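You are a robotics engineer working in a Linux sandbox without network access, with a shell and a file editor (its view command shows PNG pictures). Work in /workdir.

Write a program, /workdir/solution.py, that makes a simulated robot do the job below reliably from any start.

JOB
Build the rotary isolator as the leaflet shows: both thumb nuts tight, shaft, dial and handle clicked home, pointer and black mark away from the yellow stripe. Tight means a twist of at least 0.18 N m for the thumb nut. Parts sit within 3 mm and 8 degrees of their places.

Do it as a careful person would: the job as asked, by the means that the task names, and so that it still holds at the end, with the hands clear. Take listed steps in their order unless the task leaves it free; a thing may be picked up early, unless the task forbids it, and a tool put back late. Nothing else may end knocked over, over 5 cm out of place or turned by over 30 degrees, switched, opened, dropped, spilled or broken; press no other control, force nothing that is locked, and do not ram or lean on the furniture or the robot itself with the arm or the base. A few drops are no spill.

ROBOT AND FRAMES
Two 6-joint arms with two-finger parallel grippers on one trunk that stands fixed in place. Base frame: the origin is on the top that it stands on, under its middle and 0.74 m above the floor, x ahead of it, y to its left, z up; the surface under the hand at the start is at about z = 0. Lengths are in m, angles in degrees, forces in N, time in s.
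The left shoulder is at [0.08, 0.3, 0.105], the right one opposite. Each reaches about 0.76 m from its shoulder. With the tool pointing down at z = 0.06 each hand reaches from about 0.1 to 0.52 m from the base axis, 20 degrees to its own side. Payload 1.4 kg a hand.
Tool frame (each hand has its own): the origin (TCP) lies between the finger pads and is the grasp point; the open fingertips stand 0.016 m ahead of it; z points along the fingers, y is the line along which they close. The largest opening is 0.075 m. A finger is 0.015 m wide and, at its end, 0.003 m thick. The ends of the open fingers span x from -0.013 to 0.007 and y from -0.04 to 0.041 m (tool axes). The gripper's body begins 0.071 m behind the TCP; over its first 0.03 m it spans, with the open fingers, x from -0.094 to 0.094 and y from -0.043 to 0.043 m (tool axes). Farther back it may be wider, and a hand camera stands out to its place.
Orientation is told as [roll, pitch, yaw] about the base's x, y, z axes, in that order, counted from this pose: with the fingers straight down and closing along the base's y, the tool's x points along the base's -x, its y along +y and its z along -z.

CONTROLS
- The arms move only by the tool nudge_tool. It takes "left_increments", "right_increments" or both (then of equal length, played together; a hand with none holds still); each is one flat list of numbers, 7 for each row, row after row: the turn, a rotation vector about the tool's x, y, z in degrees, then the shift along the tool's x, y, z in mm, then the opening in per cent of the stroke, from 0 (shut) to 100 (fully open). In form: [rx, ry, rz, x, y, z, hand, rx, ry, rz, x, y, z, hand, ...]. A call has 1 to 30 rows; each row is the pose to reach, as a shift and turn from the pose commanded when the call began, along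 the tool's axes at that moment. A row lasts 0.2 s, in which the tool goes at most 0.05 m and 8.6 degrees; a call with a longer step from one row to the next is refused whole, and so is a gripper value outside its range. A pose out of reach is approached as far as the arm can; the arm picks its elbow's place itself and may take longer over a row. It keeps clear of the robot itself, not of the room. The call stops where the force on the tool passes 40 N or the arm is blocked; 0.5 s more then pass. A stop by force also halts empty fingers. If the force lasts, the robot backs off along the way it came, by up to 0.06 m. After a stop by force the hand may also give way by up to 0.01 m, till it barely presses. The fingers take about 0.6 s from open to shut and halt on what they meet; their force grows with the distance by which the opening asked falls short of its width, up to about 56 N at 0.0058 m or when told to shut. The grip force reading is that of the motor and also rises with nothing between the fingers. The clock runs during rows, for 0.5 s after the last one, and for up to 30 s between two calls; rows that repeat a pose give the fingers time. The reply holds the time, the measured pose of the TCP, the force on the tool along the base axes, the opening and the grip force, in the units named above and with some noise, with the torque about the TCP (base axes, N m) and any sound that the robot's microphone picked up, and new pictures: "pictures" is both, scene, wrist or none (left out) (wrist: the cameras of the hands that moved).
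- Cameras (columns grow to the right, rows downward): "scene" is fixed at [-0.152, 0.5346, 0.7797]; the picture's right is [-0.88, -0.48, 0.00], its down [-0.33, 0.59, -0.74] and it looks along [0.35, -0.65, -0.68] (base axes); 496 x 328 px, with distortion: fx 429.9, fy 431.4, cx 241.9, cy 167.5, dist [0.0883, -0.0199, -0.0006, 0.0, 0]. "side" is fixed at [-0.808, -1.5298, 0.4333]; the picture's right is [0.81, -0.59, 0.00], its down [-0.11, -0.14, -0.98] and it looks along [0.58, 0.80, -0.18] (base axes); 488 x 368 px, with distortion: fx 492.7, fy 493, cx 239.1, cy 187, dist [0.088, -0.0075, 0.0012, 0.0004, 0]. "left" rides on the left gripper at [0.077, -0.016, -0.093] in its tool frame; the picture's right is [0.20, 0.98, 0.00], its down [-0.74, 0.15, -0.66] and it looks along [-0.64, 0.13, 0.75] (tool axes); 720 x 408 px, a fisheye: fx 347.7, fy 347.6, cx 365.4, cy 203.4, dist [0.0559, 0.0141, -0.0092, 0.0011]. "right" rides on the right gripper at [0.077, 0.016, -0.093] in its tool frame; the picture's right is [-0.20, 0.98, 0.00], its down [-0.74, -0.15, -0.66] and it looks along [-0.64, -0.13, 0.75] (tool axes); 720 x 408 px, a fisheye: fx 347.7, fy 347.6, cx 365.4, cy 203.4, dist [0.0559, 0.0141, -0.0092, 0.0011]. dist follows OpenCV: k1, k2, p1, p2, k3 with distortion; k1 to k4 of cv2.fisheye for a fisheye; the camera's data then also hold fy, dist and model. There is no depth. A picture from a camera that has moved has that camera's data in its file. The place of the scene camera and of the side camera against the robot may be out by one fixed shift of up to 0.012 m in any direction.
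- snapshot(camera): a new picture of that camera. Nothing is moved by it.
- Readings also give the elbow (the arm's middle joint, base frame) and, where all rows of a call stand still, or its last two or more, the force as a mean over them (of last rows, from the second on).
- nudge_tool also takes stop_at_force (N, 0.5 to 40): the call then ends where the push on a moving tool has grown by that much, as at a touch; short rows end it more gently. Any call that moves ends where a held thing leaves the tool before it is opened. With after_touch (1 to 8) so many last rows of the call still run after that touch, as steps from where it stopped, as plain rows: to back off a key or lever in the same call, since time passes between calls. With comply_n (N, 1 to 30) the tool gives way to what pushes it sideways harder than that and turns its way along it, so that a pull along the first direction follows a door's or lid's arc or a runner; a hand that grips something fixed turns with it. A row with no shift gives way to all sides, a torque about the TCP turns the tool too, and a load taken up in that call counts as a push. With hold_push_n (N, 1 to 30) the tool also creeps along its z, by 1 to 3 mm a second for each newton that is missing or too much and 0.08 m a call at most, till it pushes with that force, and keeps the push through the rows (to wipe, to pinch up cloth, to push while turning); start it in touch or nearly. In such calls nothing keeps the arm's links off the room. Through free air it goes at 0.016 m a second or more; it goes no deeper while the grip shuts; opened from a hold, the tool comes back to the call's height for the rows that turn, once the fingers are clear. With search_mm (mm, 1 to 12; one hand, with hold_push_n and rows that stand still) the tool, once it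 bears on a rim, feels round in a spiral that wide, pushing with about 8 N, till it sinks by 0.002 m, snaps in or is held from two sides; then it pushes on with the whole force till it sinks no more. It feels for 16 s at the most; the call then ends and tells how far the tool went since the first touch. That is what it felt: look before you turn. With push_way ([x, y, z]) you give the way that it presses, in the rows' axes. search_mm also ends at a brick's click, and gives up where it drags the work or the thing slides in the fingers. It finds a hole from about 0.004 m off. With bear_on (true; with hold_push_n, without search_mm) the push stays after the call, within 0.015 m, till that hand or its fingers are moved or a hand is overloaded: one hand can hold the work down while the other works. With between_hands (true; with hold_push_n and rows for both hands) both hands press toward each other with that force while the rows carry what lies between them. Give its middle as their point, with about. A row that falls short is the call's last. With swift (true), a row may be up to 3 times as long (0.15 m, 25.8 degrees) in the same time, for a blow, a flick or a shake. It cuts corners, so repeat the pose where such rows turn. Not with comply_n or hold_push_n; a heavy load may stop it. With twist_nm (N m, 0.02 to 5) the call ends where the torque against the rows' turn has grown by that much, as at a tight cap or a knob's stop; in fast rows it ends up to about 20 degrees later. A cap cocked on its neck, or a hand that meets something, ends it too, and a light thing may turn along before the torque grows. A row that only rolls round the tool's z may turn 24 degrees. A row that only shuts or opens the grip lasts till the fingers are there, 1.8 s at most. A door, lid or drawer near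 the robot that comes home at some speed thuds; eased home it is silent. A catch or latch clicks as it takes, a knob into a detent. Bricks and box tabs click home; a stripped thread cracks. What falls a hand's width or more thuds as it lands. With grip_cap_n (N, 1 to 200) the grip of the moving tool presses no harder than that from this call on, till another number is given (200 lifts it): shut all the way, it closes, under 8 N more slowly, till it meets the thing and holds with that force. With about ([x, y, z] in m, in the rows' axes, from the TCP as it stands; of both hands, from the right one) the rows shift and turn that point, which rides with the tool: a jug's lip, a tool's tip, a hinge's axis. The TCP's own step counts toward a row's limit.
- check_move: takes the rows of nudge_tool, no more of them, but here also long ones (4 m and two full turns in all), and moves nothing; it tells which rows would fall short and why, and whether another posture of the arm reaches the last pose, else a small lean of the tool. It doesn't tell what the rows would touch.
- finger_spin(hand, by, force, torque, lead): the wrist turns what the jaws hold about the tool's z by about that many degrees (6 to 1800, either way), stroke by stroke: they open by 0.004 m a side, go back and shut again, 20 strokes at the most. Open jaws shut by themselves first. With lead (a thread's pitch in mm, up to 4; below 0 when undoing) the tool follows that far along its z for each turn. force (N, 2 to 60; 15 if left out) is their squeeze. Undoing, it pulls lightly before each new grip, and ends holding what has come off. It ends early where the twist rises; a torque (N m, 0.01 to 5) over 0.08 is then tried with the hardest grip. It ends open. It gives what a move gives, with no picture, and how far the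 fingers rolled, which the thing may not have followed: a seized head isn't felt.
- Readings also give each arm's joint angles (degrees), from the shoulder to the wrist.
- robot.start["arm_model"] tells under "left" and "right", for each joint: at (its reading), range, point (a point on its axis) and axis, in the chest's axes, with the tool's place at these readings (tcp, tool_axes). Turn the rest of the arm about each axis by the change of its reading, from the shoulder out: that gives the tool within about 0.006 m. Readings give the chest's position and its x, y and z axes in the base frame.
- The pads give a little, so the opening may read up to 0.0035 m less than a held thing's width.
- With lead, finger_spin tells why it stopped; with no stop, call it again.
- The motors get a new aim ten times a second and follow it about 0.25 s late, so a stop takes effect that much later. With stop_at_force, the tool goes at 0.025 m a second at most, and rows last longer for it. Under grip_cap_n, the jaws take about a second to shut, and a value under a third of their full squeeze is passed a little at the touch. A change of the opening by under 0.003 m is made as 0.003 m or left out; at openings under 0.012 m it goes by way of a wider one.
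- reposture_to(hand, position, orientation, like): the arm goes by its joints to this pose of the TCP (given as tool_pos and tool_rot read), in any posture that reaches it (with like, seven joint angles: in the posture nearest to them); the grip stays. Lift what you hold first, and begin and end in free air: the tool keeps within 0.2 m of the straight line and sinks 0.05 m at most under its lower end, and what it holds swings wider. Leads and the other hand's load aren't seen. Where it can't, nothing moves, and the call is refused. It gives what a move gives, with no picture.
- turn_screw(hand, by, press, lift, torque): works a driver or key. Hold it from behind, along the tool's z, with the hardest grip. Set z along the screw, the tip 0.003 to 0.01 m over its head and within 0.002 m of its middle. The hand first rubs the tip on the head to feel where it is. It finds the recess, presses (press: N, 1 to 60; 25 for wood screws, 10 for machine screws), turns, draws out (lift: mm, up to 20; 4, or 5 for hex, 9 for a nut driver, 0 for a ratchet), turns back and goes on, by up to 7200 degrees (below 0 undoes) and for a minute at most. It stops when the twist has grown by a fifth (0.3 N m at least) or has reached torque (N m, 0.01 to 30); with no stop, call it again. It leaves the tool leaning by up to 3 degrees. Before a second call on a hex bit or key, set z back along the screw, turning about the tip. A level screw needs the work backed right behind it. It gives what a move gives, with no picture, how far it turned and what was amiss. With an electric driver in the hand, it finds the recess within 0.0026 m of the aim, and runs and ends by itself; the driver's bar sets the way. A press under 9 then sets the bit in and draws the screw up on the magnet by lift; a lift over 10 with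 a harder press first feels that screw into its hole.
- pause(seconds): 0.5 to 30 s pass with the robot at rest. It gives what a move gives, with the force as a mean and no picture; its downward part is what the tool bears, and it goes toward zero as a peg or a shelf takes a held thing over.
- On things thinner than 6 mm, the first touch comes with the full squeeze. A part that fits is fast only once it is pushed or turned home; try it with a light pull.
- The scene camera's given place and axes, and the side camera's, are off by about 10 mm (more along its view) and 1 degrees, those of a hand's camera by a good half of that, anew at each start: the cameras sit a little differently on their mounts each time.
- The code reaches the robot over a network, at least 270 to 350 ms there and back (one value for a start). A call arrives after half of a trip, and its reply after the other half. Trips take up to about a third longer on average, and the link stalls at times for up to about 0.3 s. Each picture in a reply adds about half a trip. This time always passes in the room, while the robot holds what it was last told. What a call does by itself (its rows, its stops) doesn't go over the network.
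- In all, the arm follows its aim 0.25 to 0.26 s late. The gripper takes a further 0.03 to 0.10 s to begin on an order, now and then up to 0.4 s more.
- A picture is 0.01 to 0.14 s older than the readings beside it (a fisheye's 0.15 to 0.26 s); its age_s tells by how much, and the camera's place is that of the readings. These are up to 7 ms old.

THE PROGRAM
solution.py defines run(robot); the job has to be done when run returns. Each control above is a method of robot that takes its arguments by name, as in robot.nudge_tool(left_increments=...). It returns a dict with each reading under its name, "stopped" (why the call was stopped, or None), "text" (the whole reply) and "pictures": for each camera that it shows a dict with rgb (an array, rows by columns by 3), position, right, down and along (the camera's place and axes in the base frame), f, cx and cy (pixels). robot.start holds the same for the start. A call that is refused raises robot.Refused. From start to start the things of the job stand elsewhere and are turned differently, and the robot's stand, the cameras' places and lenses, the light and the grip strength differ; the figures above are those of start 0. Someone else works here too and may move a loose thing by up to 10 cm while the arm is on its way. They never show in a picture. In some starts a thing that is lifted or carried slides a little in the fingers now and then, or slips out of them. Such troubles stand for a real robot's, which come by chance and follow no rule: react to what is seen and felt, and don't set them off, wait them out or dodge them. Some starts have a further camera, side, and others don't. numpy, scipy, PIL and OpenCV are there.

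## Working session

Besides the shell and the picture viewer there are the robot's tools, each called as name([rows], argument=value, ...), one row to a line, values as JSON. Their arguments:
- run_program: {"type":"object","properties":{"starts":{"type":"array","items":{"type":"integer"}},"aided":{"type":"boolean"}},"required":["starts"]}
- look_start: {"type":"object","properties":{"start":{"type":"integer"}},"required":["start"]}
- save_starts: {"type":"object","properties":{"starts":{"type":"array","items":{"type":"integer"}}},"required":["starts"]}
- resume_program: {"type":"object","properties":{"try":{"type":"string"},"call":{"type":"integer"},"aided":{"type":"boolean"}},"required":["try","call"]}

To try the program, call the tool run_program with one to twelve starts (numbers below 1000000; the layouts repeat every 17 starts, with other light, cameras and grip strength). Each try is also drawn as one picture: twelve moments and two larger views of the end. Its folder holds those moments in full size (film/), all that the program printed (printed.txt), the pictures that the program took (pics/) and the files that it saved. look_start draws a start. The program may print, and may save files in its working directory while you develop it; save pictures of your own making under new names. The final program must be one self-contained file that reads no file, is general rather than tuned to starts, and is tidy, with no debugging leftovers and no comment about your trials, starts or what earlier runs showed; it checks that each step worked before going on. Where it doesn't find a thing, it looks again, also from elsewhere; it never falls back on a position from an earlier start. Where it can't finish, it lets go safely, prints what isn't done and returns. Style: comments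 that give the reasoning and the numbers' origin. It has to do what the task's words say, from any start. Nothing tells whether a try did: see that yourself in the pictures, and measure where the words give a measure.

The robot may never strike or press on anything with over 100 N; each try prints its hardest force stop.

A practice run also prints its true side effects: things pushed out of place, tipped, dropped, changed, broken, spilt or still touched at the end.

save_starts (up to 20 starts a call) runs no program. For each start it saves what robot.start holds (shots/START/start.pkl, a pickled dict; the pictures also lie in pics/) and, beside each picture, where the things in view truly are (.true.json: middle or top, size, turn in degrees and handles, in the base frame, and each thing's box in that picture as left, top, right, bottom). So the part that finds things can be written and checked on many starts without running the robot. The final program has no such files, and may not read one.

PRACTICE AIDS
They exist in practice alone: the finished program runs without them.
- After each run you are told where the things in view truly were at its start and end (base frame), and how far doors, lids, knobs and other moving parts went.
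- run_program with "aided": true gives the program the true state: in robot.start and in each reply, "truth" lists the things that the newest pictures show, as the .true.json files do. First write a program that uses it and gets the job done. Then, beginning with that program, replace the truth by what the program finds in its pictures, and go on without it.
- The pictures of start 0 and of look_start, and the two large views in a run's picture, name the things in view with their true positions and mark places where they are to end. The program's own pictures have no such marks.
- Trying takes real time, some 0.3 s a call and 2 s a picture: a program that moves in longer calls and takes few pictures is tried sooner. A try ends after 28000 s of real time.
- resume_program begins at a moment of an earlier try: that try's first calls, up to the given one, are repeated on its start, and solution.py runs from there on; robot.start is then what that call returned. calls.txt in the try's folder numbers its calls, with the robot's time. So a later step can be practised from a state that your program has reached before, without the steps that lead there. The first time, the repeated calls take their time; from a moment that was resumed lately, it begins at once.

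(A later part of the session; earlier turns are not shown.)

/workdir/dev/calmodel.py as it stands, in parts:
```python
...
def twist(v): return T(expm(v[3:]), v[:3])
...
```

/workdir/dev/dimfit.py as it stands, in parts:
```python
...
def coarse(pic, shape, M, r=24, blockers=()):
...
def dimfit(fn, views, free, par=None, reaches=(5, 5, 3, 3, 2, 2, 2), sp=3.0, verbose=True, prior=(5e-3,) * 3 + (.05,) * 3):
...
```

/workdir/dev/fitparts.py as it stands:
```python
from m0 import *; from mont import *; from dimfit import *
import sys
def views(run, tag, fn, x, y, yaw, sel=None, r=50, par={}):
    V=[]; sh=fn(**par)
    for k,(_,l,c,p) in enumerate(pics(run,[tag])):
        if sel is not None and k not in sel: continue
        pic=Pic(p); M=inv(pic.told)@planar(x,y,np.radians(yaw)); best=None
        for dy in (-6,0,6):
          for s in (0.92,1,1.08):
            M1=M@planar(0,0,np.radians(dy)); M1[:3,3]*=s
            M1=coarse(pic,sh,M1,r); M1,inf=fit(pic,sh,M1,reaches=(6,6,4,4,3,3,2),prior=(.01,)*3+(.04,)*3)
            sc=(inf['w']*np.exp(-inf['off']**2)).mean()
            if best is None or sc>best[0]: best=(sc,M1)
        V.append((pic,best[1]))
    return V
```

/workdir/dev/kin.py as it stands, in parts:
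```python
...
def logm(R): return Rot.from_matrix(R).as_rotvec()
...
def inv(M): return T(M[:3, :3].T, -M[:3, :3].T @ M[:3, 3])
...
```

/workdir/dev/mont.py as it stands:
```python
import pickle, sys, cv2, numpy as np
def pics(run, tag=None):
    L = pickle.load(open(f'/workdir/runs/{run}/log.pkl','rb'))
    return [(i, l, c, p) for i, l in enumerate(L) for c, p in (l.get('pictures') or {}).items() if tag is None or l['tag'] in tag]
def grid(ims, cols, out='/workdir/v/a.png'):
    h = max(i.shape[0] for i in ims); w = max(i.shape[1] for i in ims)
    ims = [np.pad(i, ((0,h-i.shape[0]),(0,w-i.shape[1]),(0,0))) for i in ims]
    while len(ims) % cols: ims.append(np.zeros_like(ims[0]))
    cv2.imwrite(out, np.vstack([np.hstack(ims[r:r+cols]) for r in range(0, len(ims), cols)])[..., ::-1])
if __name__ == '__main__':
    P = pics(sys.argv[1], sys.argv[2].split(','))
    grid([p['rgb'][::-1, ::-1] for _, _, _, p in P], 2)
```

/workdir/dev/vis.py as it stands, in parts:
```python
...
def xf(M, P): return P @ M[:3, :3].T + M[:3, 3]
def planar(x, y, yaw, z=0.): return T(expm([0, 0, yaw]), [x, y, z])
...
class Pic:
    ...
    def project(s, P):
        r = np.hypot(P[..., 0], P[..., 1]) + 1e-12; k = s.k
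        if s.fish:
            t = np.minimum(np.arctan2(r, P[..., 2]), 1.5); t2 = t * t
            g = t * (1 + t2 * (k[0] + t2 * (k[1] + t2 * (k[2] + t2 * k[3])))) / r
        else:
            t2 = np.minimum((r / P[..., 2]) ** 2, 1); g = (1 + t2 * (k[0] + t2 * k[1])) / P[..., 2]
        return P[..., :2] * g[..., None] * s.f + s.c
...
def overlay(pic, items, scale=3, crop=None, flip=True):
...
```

View /workdir/v/a.png

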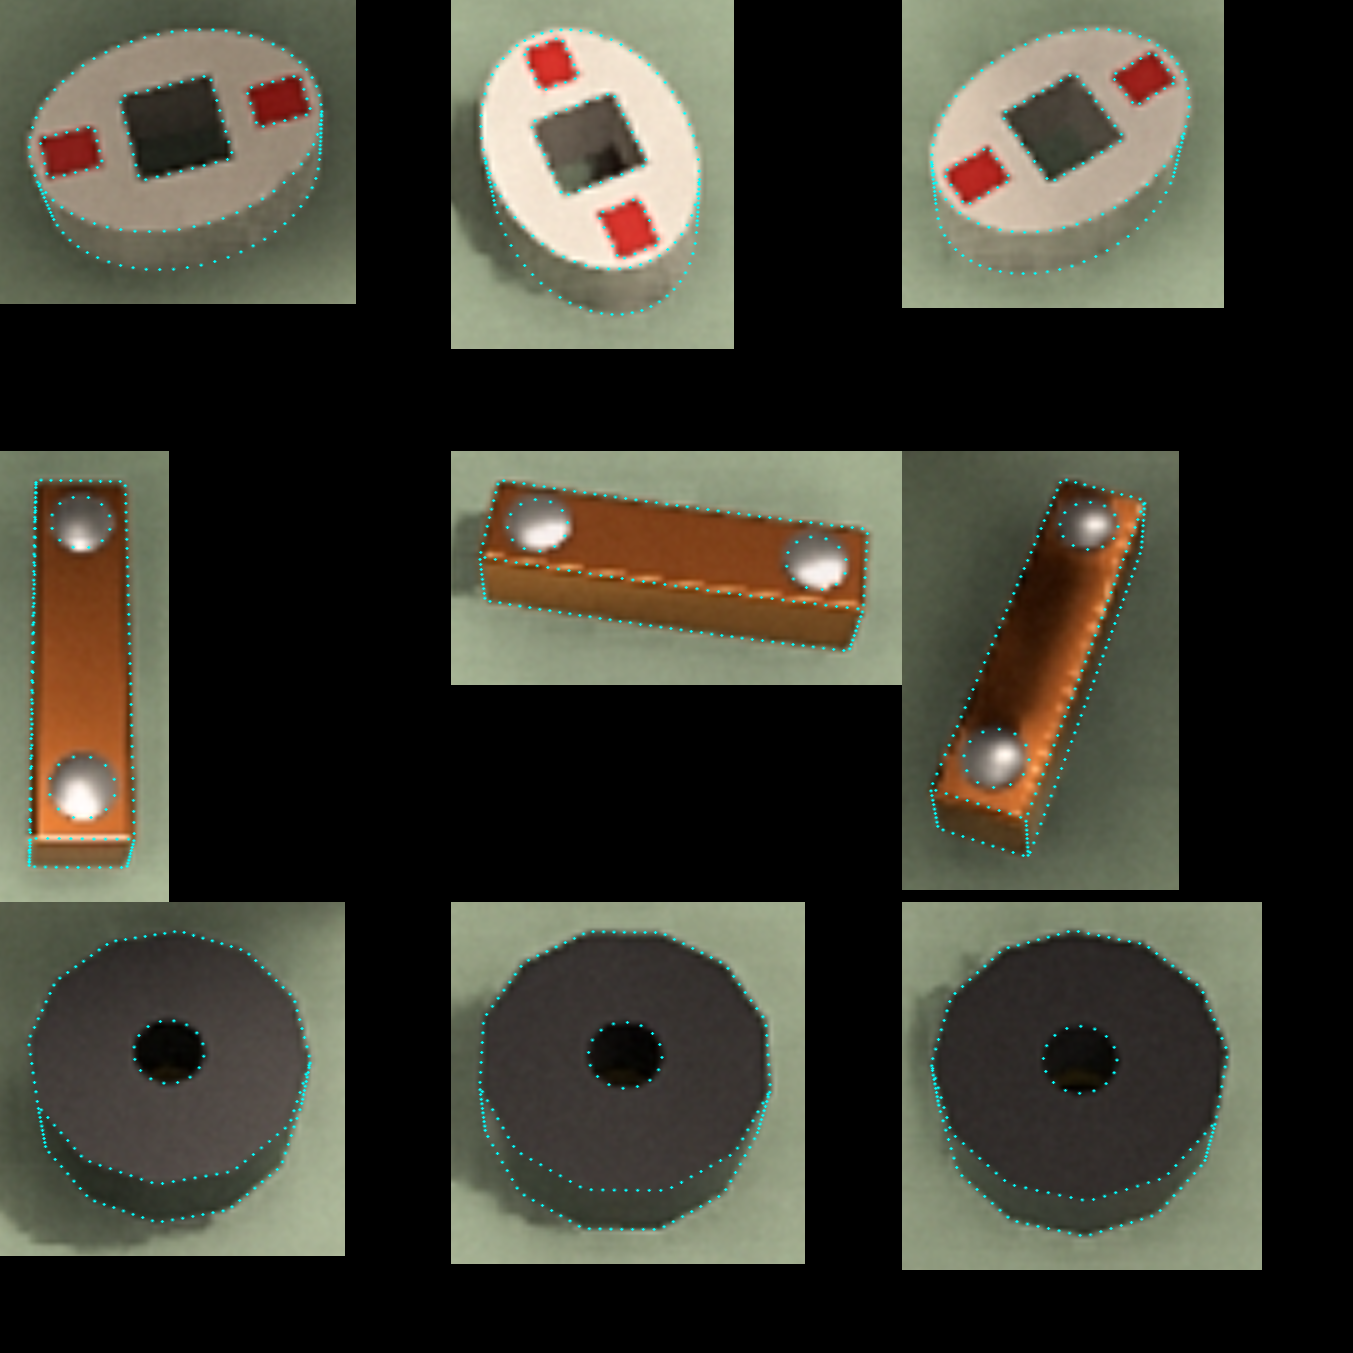

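```bash
cd /workdir/dev; python3 - <<'E'
from mont import *
from vis import *
P={(run,i):p for run in ('003_start9','004_start2') for i,l,cn,p in pics(run)}
def crop(run,idx,c,w=100,h=80,s=2):
    pic=Pic(P[run,idx]); uv=pic.project(xf(inv(pic.told),np.array(c)[None]))[0]
    im=cv2.getRectSubPix(pic.rgb,(2*w,2*h),tuple(map(float,uv)))
    return cv2.resize(im,None,fx=s,fy=s,interpolation=cv2.INTER_CUBIC)[::-1,::-1]
r='004_start2'
ims=[crop(r,i,(.405,-.447,.028)) for i in (19,21,23,25)]+[crop(r,i,(.291,-.317,.028)) for i in (28,30)]+[crop(r,33,(.412,-.257,.02)),crop(r,46,(.295,-.188,.085)),crop(r,42,(.222,-.043,.09))]
grid(ims,3)
E
```

```text
(no output)
```

View /workdir/v/a.png

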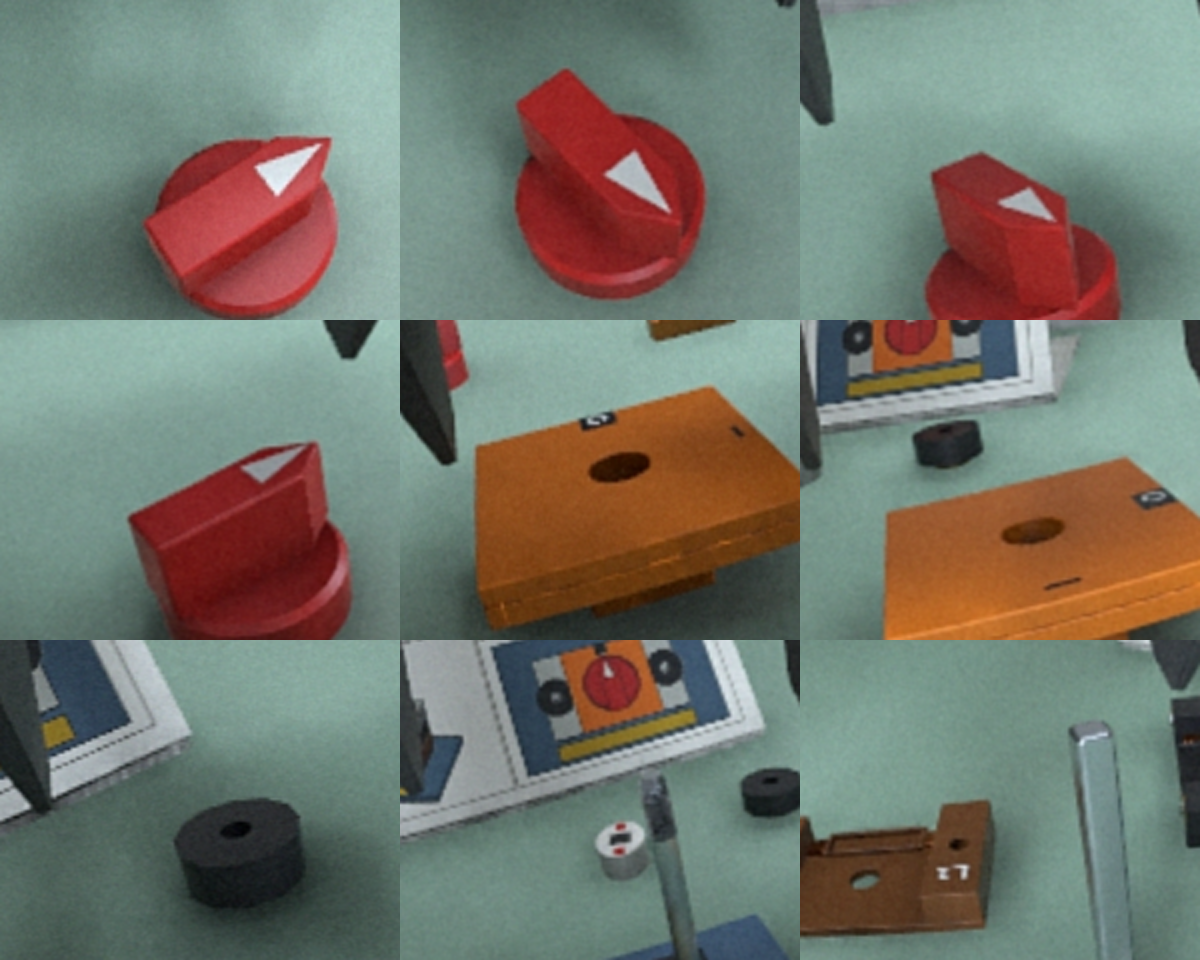

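```bash
cd /workdir/dev; cat > t3.py <<'E'
from fitparts import *
def show(fn,par,V,Ms,s=2.5,crop=8): return [overlay(v[0],[(fn(**par),M)],s,crop) for v,M in zip(V,Ms)]
def tool(l,h): return T(rpy(l[h+'_tool_rot']),l[h+'_tool_pos'])
import pickle
st,D,B=pickle.load(open('cal.pkl','rb'))['005_start2']; k=Kin(st,'right')
from scipy.optimize import least_squares
def pred(v,l,told):
    q=np.radians(l['right_joint angles'])[J6]
    return k.fk(q+v[:6])@inv(k.fk(q))@told@twist(v[6:12])
def res(v):
    o=[v[:6]/.05,v[6:9]/.006,v[9:]/.007]
    for l,t,C in D:
        E=inv(pred(v,l,t))@C; o+=[E[:3,3]/.001,logm(E[:3,:3])/.004]
    return np.concatenate(o)
v=least_squares(res,np.zeros(12),loss='soft_l1').x
def views2(tag,fn,x,y,yaw,par={},r=30):
    V=[];sh=fn(**par)
    for _,l,c,p in pics('004_start2',[tag]):
        pic=Pic(p);M=inv(pred(v,l,pic.told))@planar(x,y,np.radians(yaw));best=None
        for s in (.94,1,1.06):
            M1=M.copy();M1[:3,3]*=s;M1=coarse(pic,sh,M1,r);M1,inf=fit(pic,sh,M1,reaches=(6,6,4,4,3,3,2),prior=(.01,)*3+(.02,)*3)
            sc=(inf['w']*np.exp(-inf['off']**2)).mean()
            if best is None or sc>best[0]: best=(sc,M1)
        V.append((pic,best[1]))
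    return V
ims=[]
V=views2('handle',handle,.405,-.447,124)
par,Ms=dimfit(handle,V,['h','H','w','y0','y1','y2','ty0','ty1','tw'],prior=(.005,)*3+(.01,)*3); ims+=[show(handle,par,V,Ms)[i] for i in (1,3,5,7)]
V=views('003_start9','dial',dial,.186,-.422,101,r=30)+views2('dial',dial,.291,-.317,-157)
par,Ms=dimfit(dial,V,['t','b','hd','my','mw','md'],prior=(.005,)*3+(.01,)*3); ims+=[show(dial,par,V,Ms,1.7)[i] for i in (1,5,6,7)]
V=views('003_start9','shaft',shaft,.277,-.025,-114,r=24,par=dict(s=7.5))+views2('shaft',shaft,.222,-.043,-123,dict(s=7.5),r=24)
par,Ms=dimfit(shaft,V,['fw','fd','fh','s'],dict(s=7.5),prior=(.005,)*3+(.01,)*3); ims+=[show(shaft,par,V,Ms,2)[i] for i in (0,2,5,7)]
grid(ims,4)
E
python3 t3.py
```

```text
h=11.33(0.14) H=28.60(0.17) w=11.82(0.07) y0=-19.20(0.09) y1=11.57(0.11) y2=19.53(0.09) ty0=3.77(0.11) ty1=18.05(0.39) tw=7.42(0.19) mad 0.352
p0top 210/340 0.39; p0bot 171/219 0.25; p0ver 54/78 0.19; p1top0 30/72 0.27; p1ver0 25/37 0.38; p1top1 113/183 0.39; p1bot1 51/163 0.60; p1ver1 48/96 0.38; p1top2 36/47 0.26; p1bot2 13/41 0.31; p1ver2 40/84 0.70; p1top3 23/38 0.38; p1ver3 48/64 0.33; p1top4 116/189 0.57; m0_0 23/48 0.20; m0_1 42/77 0.35; m0_2 47/78 0.19
t=8.51(0.09) b=21.30(0.32) hd=12.00(0.06) my=24.41(1.34) mw=8.02(0.10) md=7.79(2.68) mad 0.154
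p0top0 143/207 0.12; p0bot0 62/96 0.26; p0ver0 7/12 0.23; p0top1 174/210 0.15; p0bot1 108/128 0.16; p0ver1 10/19 0.40; p0top2 154/175 0.11; p0bot2 42/42 0.13; p0ver2 11/17 0.34; p0top3 206/223 0.14; p0ver3 6/6 0.27; p1bot0 15/24 0.30; m0_ 136/192 0.17; m1_0 28/32 0.43; m1_1 29/32 0.13; m1_3 29/32 0.25
fw=25.62(0.34) fd=20.23(0.25) fh=4.46(1.11) s=7.44(0.09) mad 0.277
p0top0 44/44 0.16; p0ver0 8/8 0.34; p0ver1 15/16 0.54; p0top2 95/95 0.20; p0ver2 17/17 0.33; p0top3 67/67 0.22; p1top0 44/45 0.39; p1bot0 20/20 0.32; p1ver0 274/299 0.25; p1top1 37/42 0.38; p1bot1 33/33 0.28; p1ver1 479/515 0.31; p1top2 36/38 0.66; p1bot2 8/8 0.18; p1ver2 377/411 0.33; p1top3 42/45 0.24; p1ver3 109/116 0.21
```

View /workdir/v/a.png

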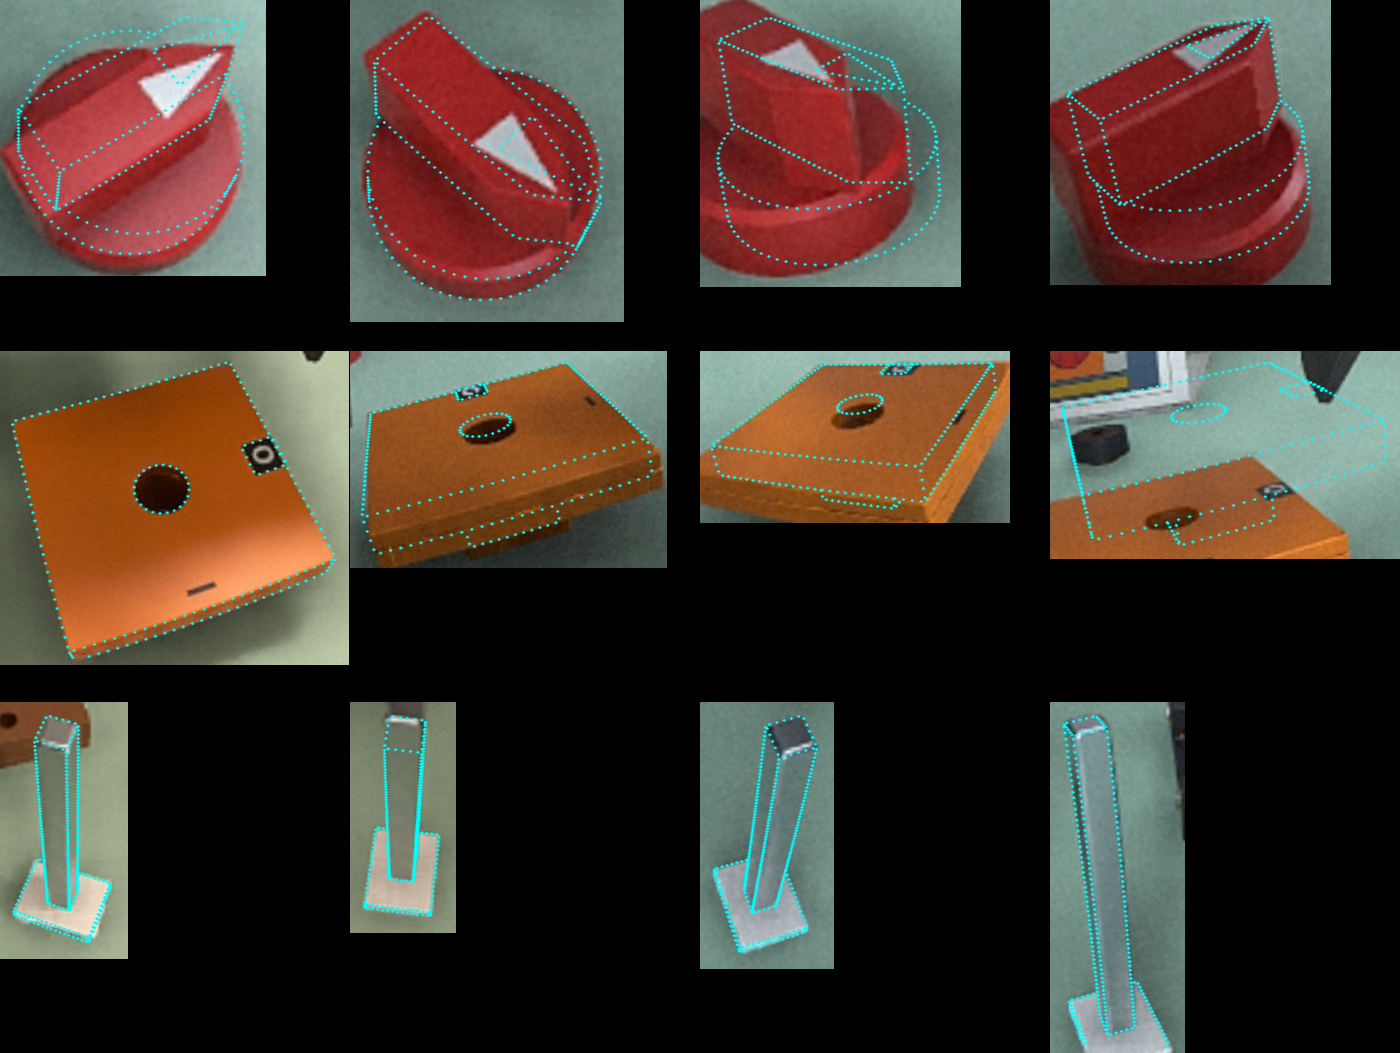

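```bash
cd /workdir/dev; python3 - <<'E'
from mont import *
from vis import *
ims=[]
for i,l,cn,p in pics('004_start2',['gripper']):
    pic=Pic(p); uv=pic.project(xf(inv(pic.told),np.array([[.36,-.17,.17]])))[0]; print(uv)
    im=cv2.getRectSubPix(pic.rgb,(240,220),tuple(map(float,uv)))
    im=(255*(im/255.)**0.6).astype(np.uint8)
    ims.append(cv2.resize(im,None,fx=2,fy=2,interpolation=cv2.INTER_CUBIC)[::-1,::-1])
grid(ims,3)
E
```

```text
[221.12625434 159.51075947]
[221.32197862 159.66086848]
[221.36245637 159.62649874]
[221.53030815 159.55877879]
[221.58207138 159.478161  ]
```

View /workdir/v/a.png

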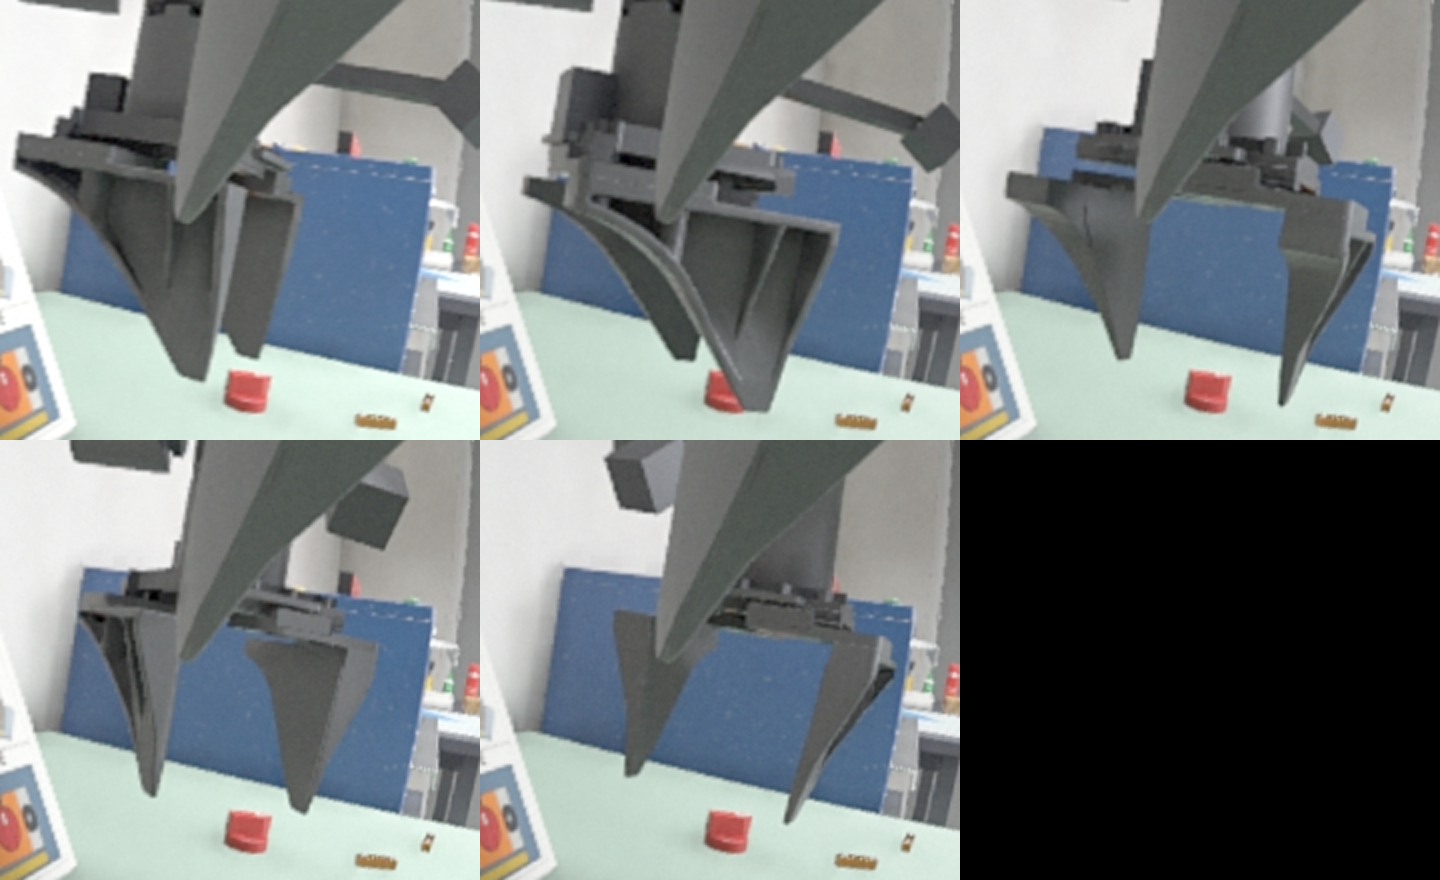

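```bash
cd /workdir/dev; mkdir -p src; python3 - <<'E'
import pickle,numpy as np
np.set_printoptions(linewidth=200,suppress=True)
s=pickle.load(open('../shots/0/start.pkl','rb'))
print(s['arm_model']['right']); print({k:(v if k!='rgb' else v.shape) for k,v in s['pictures']['right'].items()}); print(list(s))
E
ls ../runs/005_start2/pics | head -8; cat ../runs/005_start2/pics/001_right.json; ls ../runs/005_start2/film
```

```text
{'at': [0.23, 24.88, 0.0, 72.75, 81.95, 89.54, 0.78], 'range': [[-148.0, 173.0], [-88.0, 118.0], [0.0, 0.0], [2.0, 175.0], [-88.0, 88.0], [2.0, 178.0], [-118.0, 118.0]], 'point': [[0.06, -0.3, -0.0409], [0.08, -0.2999, 0.0], [0.08, -0.2999, 0.0], [0.1911, -0.2994, 0.2395], [0.4419, -0.2984, 0.2665], [0.4819, -0.2983, 0.1928], [0.4427, -0.2982, 0.1572]], 'axis': [[0.0, 0.0, 1.0], [-0.004, 1.0, 0.0], [0.0, 0.0, 0.0], [-0.004, 1.0, 0.0], [-0.004, 1.0, 0.0], [-1.0, -0.004, -0.0073], [0.0073, 0.008, -0.9999]], 'slides': [False, False, False, False, False, False, False], 'tcp': [0.3996, -0.2967, 0.0259], 'tool_axes': [[-0.9999, 0.0096, -0.0072], [0.0095, 0.9999, 0.0081], [0.0073, 0.008, -0.9999]]}
{'position': array([ 0.322 , -0.2804,  0.2239]), 'right': array([0.2125, 0.9771, 0.0099]), 'down': array([ 0.7323, -0.166 ,  0.6605]), 'along': array([ 0.6469, -0.1331, -0.7508]), 'f': 347.7, 'cx': 365.4, 'cy': 203.4, 'fy': 347.6, 'dist': array([ 0.0559,  0.0141, -0.0092,  0.0011]), 'model': 'fisheye', 'age_s': 0.238, 'rgb': (408, 720, 3)}
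['stopped', 'text', 'clock', 'left_tool_pos', 'left_tool_rot', 'left_contact_force', 'left_moment', 'left_width', 'left_grip_force', 'left_joint angles', 'left_elbow', 'right_tool_pos', 'right_tool_rot', 'right_contact_force', 'right_moment', 'right_width', 'right_grip_force', 'right_joint angles', 'right_elbow', 'chest position', 'chest axes', 'pictures', 'arm_model']
000_left.json
000_left.png
000_right.json
000_right.png
000_scene.json
000_scene.png
000_side.json
000_side.png
00_0s.png
01_21s.png
02_43s.png
03_62s.png
04_83s.png
05_101s.png
06_124s.png
07_146s.png
08_173s.png
09_204s.png
10_240s.png
11_275s.pngcat: ../runs/005_start2/pics/001_right.json: No such file or directory
```

```bash
cd /workdir/dev/src; cat > a_maths.py <<'E'
"""Build the rotary isolator of the leaflet."""
import itertools

import cv2
import numpy as np
from scipy.spatial import ConvexHull, cKDTree
from scipy.spatial.transform import Rotation

# Lengths are millimetres and angles radians; the robot's units are met only at its calls.
DEG = np.pi / 180
UP = np.array([0.0, 0.0, 1.0])
FINGERS_DOWN = np.diag([-1.0, 1.0, -1.0])       # the tool's axes at roll = pitch = yaw = 0


# --------------------------------------------------------------------------- poses (4 x 4)

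def pose(turn=(0, 0, 0), at=(0, 0, 0)):
    """Pose from a rotation vector and a place; stacks of either give a stack of poses."""
    turn, at = np.broadcast_arrays(np.asarray(turn, float), np.asarray(at, float))
    out = np.zeros(turn.shape[:-1] + (4, 4))
    out[..., :3, :3] = Rotation.from_rotvec(turn.reshape(-1, 3).copy()).as_matrix().reshape(turn.shape + (3,))
    out[..., :3, 3], out[..., 3, 3] = at, 1
    return out


def frame(axes, at):
    """Pose from three nearly square axes (columns) and a place."""
    u, _, v = np.linalg.svd(axes)
    out = pose(at=at)
    out[:3, :3] = u @ v
    return out


def shift(x=0.0, y=0.0, z=0.0, yaw=0.0):
    return pose((0, 0, yaw), (x, y, z))


def twist(v):
    """Pose from six numbers: shift, then rotation vector."""
    return pose(v[..., 3:], v[..., :3])


def untwist(m):
    turn = Rotation.from_matrix(m[..., :3, :3].reshape(-1, 3, 3)).as_rotvec()
    return np.concatenate([m[..., :3, 3], turn.reshape(m.shape[:-2] + (3,))], -1)


def invert(m):
    out = np.zeros_like(m)
    out[..., :3, :3] = np.swapaxes(m[..., :3, :3], -1, -2)
    out[..., :3, 3] = -(out[..., :3, :3] @ m[..., :3, 3:])[..., 0]
    out[..., 3, 3] = 1
    return out


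def place(m, points):
    """The points carried by a pose, or by each of a stack of poses."""
    return points @ np.swapaxes(m[..., :3, :3], -1, -2) + m[..., None, :3, 3]


def skew(a):
    return np.array([[0, -a[2], a[1]], [a[2], 0, -a[0]], [-a[1], a[0], 0.0]])


def adjoint(m):
    """Turns a small twist in the frame m into the same motion told in m's parent."""
    r = m[:3, :3]
    return np.block([[r, skew(m[:3, 3]) @ r], [np.zeros((3, 3)), r]])


def norm(v):
    return np.linalg.norm(v, axis=-1)


def yaw_of(m):
    return np.arctan2(m[..., 1, 0], m[..., 0, 0])


def wrap(angle, period=2 * np.pi):
    return (angle + period / 2) % period - period / 2


def spreads(mm, degrees):
    """Six standard deviations of a pose; each argument is one number or three."""
    return np.r_[np.ones(3) * mm, np.ones(3) * degrees * DEG]
E
cat > b_shapes.py <<'E'


# --------------------------------------------------------------------------- shapes

class Solids:
    """A union of convex solids, each the hull of its corners."""

    def __init__(self, corner_sets):
        self.corner_sets = [np.asarray(c, float) for c in corner_sets]
        planes = [np.unique(ConvexHull(c).equations.round(6), axis=0) for c in self.corner_sets]
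        self.first = np.cumsum([0] + [len(p) for p in planes[:-1]])
        self.normals, self.offsets = np.vstack(planes)[:, :3], np.vstack(planes)[:, 3]
        self.corners = np.vstack(self.corner_sets)
        self.middle = (self.corners.min(0) + self.corners.max(0)) / 2
        self.radius = norm(self.corners - self.middle).max()

    def distance(self, points):
        """Distance to the nearest solid, below 0 inside; near edges it errs on the small side."""
        above = (points @ self.normals.T + self.offsets).astype(np.float32)
        return np.maximum.reduceat(above, self.first, axis=-1).min(-1)

    def hides(self, eye, points, grow=-0.1):
        """Whether the line from the eye to each point runs through a solid."""
        rate = (points - eye) @ self.normals.T
        rate[rate == 0] = 1e-12
        cut = (grow - self.offsets - self.normals @ eye) / rate
        enters = np.maximum.reduceat(np.where(rate < 0, cut, 0), self.first, axis=1)
        leaves = np.minimum.reduceat(np.where(rate > 0, cut, 1), self.first, axis=1)
        return ((enters < leaves) & (enters < 1) & (leaves > 0)).any(1)


def rect(width, depth, x=0.0, y=0.0):
    return np.array([[-width, -depth], [width, -depth], [width, depth], [-width, depth]]) / 2 + [x, y]


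def oval(width, depth=None, x=0.0, y=0.0, sides=16):
    a = np.arange(sides) * 2 * np.pi / sides
    return np.c_[np.cos(a) * width / 2 + x, np.sin(a) * (depth or width) / 2 + y]


def raised(outline, *heights):
    return np.vstack([np.c_[outline, np.full(len(outline), z)] for z in heights])


def outward(outline):
    side = np.roll(outline, -1, 0) - outline
    return np.c_[side[:, 1], -side[:, 0], np.zeros(len(side))] / norm(side)[:, None]


def inset(outline, points):
    """How far each point lies inside a convex outline, seen from above."""
    normals = outward(outline)[:, :2]
    return ((normals * outline).sum(1) - points[:, :2] @ normals.T).min(1)


def along(a, b, step):
    n = max(1, int(norm(b - a) / step + 0.437))
    return a + (np.arange(n)[:, None] + 0.5) / n * (b - a)


class Shape(Solids):
    """A part as upright prisms (outline, foot, top, colour) with flat marks (outline, height,
    colour) on their upper faces; a mark without colour is a hole.  It is sampled into edge
    points, which a pose is fitted to, and into coloured skin points, which tell parts apart."""

    def __init__(self, prisms, marks=(), step=2.5, holes_below=()):
        super().__init__([raised(outline, foot, top) for outline, foot, top, _ in prisms])
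        self.sample_edges(prisms, marks, holes_below, step)
        self.sample_skin(prisms, marks, holes_below, step)
        _, one_per_cell = np.unique((self.points / 4).round(), axis=0, return_index=True)
        self.hull_points = self.points[one_per_cell]

    def sample_edges(self, prisms, marks, holes_below, step):
        lines = []                                  # from, to, the normals of the two faces
        for outline, foot, top, _ in prisms:
            low, high, normals = raised(outline, foot), raised(outline, top), outward(outline)
            for i in range(len(outline)):
                lines += [(high[i - 1], high[i], UP, normals[i - 1]),
                          (low[i - 1], low[i], -UP, normals[i - 1]),
                          (low[i], high[i], normals[i - 1], normals[i])]
        for outline, z, side in [m[:2] + (UP,) for m in marks] + [h + (-UP,) for h in holes_below]:
            ring = raised(outline, z)
            lines += [(ring[i - 1], ring[i], side, side) for i in range(len(ring))]
        rows = [(p, (b - a) / norm(b - a), n1, n2) for a, b, n1, n2 in lines for p in along(a, b, step)]
        points, ways, n1, n2 = map(np.array, zip(*rows))
        # An edge of a prism is none of the part where a neighbour covers it or carries its face on.
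        one, other, both = (self.distance(points + 0.1 * v) < 0 for v in (n1 - n2, n2 - n1, n1 + n2))
        keep = ~((one != other) & ~both | one & other & both) | (n1 == n2).all(1)
        self.points, self.ways, self.faces = points[keep], ways[keep], (n1[keep], n2[keep])
        self.rounded = ((n1 * n2).sum(1) > 0.8)[keep] & (np.abs(self.ways[:, 2]) > 0.5)

    def sample_skin(self, prisms, marks, holes_below, step):
        def fill(outline, z, pitch, margin):
            low, high = outline.min(0), outline.max(0)
            xs, ys = (along(low[k:k + 1], high[k:k + 1], pitch)[:, 0] for k in (0, 1))
            grid = raised(np.array(list(itertools.product(xs, ys))), z)
            return grid[inset(outline, grid) > margin]

        patches = []                                # points, normal, colour, whether it is a mark
        for outline, foot, top, colour in prisms:
            patches += [(fill(outline, top, 2 * step, 0.7), UP, colour, False),
                        (fill(outline, foot, 2 * step, 0.7), -UP, colour, False)]
            heights = along(np.array([foot]), np.array([top]), 2 * step)[:, 0]
            for i, normal in enumerate(outward(outline)):
                side = along(outline[i], outline[(i + 1) % len(outline)], 2 * step)
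                patches.append((raised(side, *heights), normal, colour, False))
        rows = []
        for points, normal, colour, _ in patches:
            bare = self.distance(points + 0.1 * normal) > 0
            for outline, z, *_ in list(marks) + list(holes_below):
                bare &= (points[:, 2] != z) | (inset(outline, points) < -0.7)
            rows += [(p, normal, colour, False) for p in points[bare]]
        for outline, z, colour in marks:
            if colour:
                pitch = max(1.5, np.ptp(outline, axis=0).prod() ** 0.5 / 4)
                rows += [(p, UP, colour, True) for p in fill(outline, z, pitch, 0.6)]
        self.skin, self.skin_normals, self.skin_colours, self.marked = map(np.array, zip(*rows))

    def edges_seen_from(self, eye):
        """Edge points in view; the seams of a rounded side count only as its outline."""
        one, other = (((eye - self.points) * n).sum(1) > 0 for n in self.faces)
        index = np.flatnonzero(np.where(self.rounded, one != other, one | other))
        return index[~self.hides(eye, self.points[index])]

    def skin_seen_from(self, eye):
        sight = eye - self.skin
        index = np.flatnonzero((sight * self.skin_normals).sum(1) > 0.3 * norm(sight))
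        return index[~self.hides(eye, self.skin[index])]


# Each part's origin is the middle of its foot; its -y side faces the yellow stripe when it is
# built in.  The sizes were measured in close pictures of the parts.
STUD_X, STUD_TOP, BLOCK_TOP = 38.0, 83.0, 14.0
DECK_HEIGHT, DECK_FLOOR, SLOT_Y = 16.0, 4.0, -20.0


def frame_walls(width, depth, wall, y, foot, top, colour):
    return ([(rect(width, wall, 0, y + s * (depth - wall) / 2), foot, top, colour) for s in (-1, 1)]
            + [(rect(wall, depth - 2 * wall, s * (width - wall) / 2, y), foot, top, colour) for s in (-1, 1)])


def deck_shape(colour):
    blocks = [(rect(19, 56, s * 37.5), DECK_FLOOR, DECK_HEIGHT, colour) for s in (-1, 1)]
    holes = [oval(7.1, x=-STUD_X), oval(7.1, x=STUD_X), oval(12)]
    return Shape([(rect(94, 56), 0, DECK_FLOOR, colour)] + blocks
                 + frame_walls(40, 13.5, 1.5, SLOT_Y, DECK_FLOOR, DECK_FLOOR + 3, colour),
                 [(holes[0], DECK_HEIGHT, None), (holes[1], DECK_HEIGHT, None), (holes[2], DECK_FLOOR, None)]
                 + [(rect(7, 9, s * 24.5, SLOT_Y), DECK_FLOOR, "copper") for s in (-1, 1)],
                 holes_below=[(h, 0) for h in holes])


def plate_shape():
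    holes = [oval(6.9, x=-STUD_X), oval(6.9, x=STUD_X), oval(11.8)]
    ribs = [(rect(44, 4, 0, s * 26), 5, 13, "white") for s in (-1, 1)]
    return Shape([(rect(94, 56), 0, 5, "white")] + ribs + frame_walls(30, 30, 2.5, 0, 5, 9.7, "white"),
                 [(h, 5, None) for h in holes], holes_below=[(h, 0) for h in holes])


SHAPES = {
    "base": Shape([(rect(140, 90), 0, 6, "blue"), (rect(94, 56), 6, BLOCK_TOP, "black")]
                  + [(oval(5.4, x=s * STUD_X), BLOCK_TOP, STUD_TOP, "steel") for s in (-1, 1)],
                  [(rect(26.8, 20.8), BLOCK_TOP, "black"), (rect(95, 10, 0, -37.2), 6, "yellow")], step=3),
    "shaft": Shape([(rect(26, 20), 0, 5, "white"), (rect(7.6, 7.6), 5, 94, "steel")], step=2),
    "brown deck": deck_shape("brown"),
    "black deck": deck_shape("black"),
    "grey deck": deck_shape("grey"),
    "cam": Shape([(oval(19, 26, sides=28), 0, 11, "white")],
                 [(rect(8.4, 8.4), 11, None)] + [(rect(4, 5, 0, s * 9.4), 11, "red") for s in (-1, 1)],
                 step=1.3, holes_below=[(rect(8.4, 8.4), 0)]),
    "bridge": Shape([(rect(36, 8.9), 0, 8.9, "copper")],
                    [(oval(6, x=s * 13.4, sides=10), 8.9, "rivet") for s in (-1, 1)], step=1.3),
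    "end plate": plate_shape(),
    "nut": Shape([(oval(26, sides=12), 3, 13, "black"), (oval(12, sides=12), 0, 3, "brass")],
                 [(oval(6.5), 13, None)], step=1.3),
    "dial": Shape([(rect(56, 56), 15.5, 24, "orange"), (rect(24, 24), 0, 15.5, "orange")],
                  [(oval(12), 24, None), (rect(8, 8, 0, 24), 24, "ink")], step=2),
    "handle": Shape([(oval(38, sides=32), 0, 12, "red"),
                     (np.array([[-6, -19], [6, -19], [6, 11.5], [0, 19.5], [-6, 11.5]]), 12, 29, "red")],
                    [(np.array([[-3.8, 4], [3.8, 4], [0, 18]]), 29, "white")], step=1.5),
}

# The gripper in the tool's frame, from the robot's description and pictures of the hand.  A
# finger is a wedge that widens to -x and thickens outward; its y counts from its pad.
TIP_Z = 16.0
STROKE = 75.0
FINGER_SECTIONS = [raised(np.array([[back, pad], [front, pad], [front, outer], [back, outer]]), z)
                   for z, back, front, pad, outer in ((TIP_Z + 0.5, -7, 5.5, 0, 3), (-11, -30.5, 6, 0, 8),
                                                      (-35, -53, 6.3, 1, 18), (-50, -74, 6.5, 1.5, 24),
                                                      (-58, -94, 6.5, 1.5, 25), (-71, -94, 6.5, 1.5, 25))]
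FINGER = Solids([np.vstack(pair) for pair in zip(FINGER_SECTIONS, FINGER_SECTIONS[1:])])
HAND_BODY = Solids([raised(rect(102, 86, -43), -101, -71),          # rails
                    raised(rect(80, 76, -43), -200, -101),          # motor
                    raised(rect(80, 40, 35), -135, -105),           # the camera's bracket
                    raised(rect(36, 68, 84), -122, -84)])           # the camera, of either hand


def wire(solids, step):
    """Points on the edges of four-sided solids."""
    pairs = [(i, (i + 1) % 4 + 4 * (i // 4)) for i in range(8)] + [(i, i + 4) for i in range(4)]
    return np.vstack([solids.corners] + [along(c[i], c[j], step) for c in solids.corner_sets
                                         for i, j in pairs if norm(c[i] - c[j]) > step])


FINGER_POINTS, BODY_POINTS = np.unique(wire(FINGER, 11), axis=0), wire(HAND_BODY, 30)


def hand_points(opening):
    finger = FINGER_POINTS + [0, opening / 2, 0]
    return np.vstack([finger, finger * [1, -1, 1], BODY_POINTS])


def hand_distance(points, opening):
    """Distance of points (tool frame) from the gripper."""
    folded = points.copy()
    folded[..., 1] = np.abs(points[..., 1]) - opening / 2
    return np.minimum(FINGER.distance(folded), HAND_BODY.distance(points))


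def fingers_hide(eye, points, opening, grow):
    """Whether a finger stands between the eye and each point (tool frame)."""
    root = [0, opening / 2, 0]
    return np.any([FINGER.hides(eye * side - root, points * side - root, grow)
                   for side in ([1, 1, 1], [1, -1, 1])], axis=0)
E
cat > ../build.sh <<'E'
#!/bin/bash
cd /workdir/dev; cat src/*.py > sol.py
E
chmod +x ../build.sh; ../build.sh; cd ..; python3 -c "
import time;t=time.time()
from sol import *
print(time.time()-t)
for k,s in SHAPES.items(): print(k,len(s.points),len(s.skin),s.marked.sum(),len(s.hull_points),len(s.normals))
print(len(hand_points(30)))"
```

```text
0.5446395874023438
base 1430 1159 24 661 48
shaft 308 260 0 144 12
brown deck 668 651 24 353 42
black deck 668 651 24 353 42
grey deck 668 651 24 353 42
cam 412 200 18 82 30
bridge 188 188 16 46 6
end plate 648 596 0 364 42
nut 304 285 0 88 28
dial 400 600 16 189 12
handle 582 537 6 197 41
400
```

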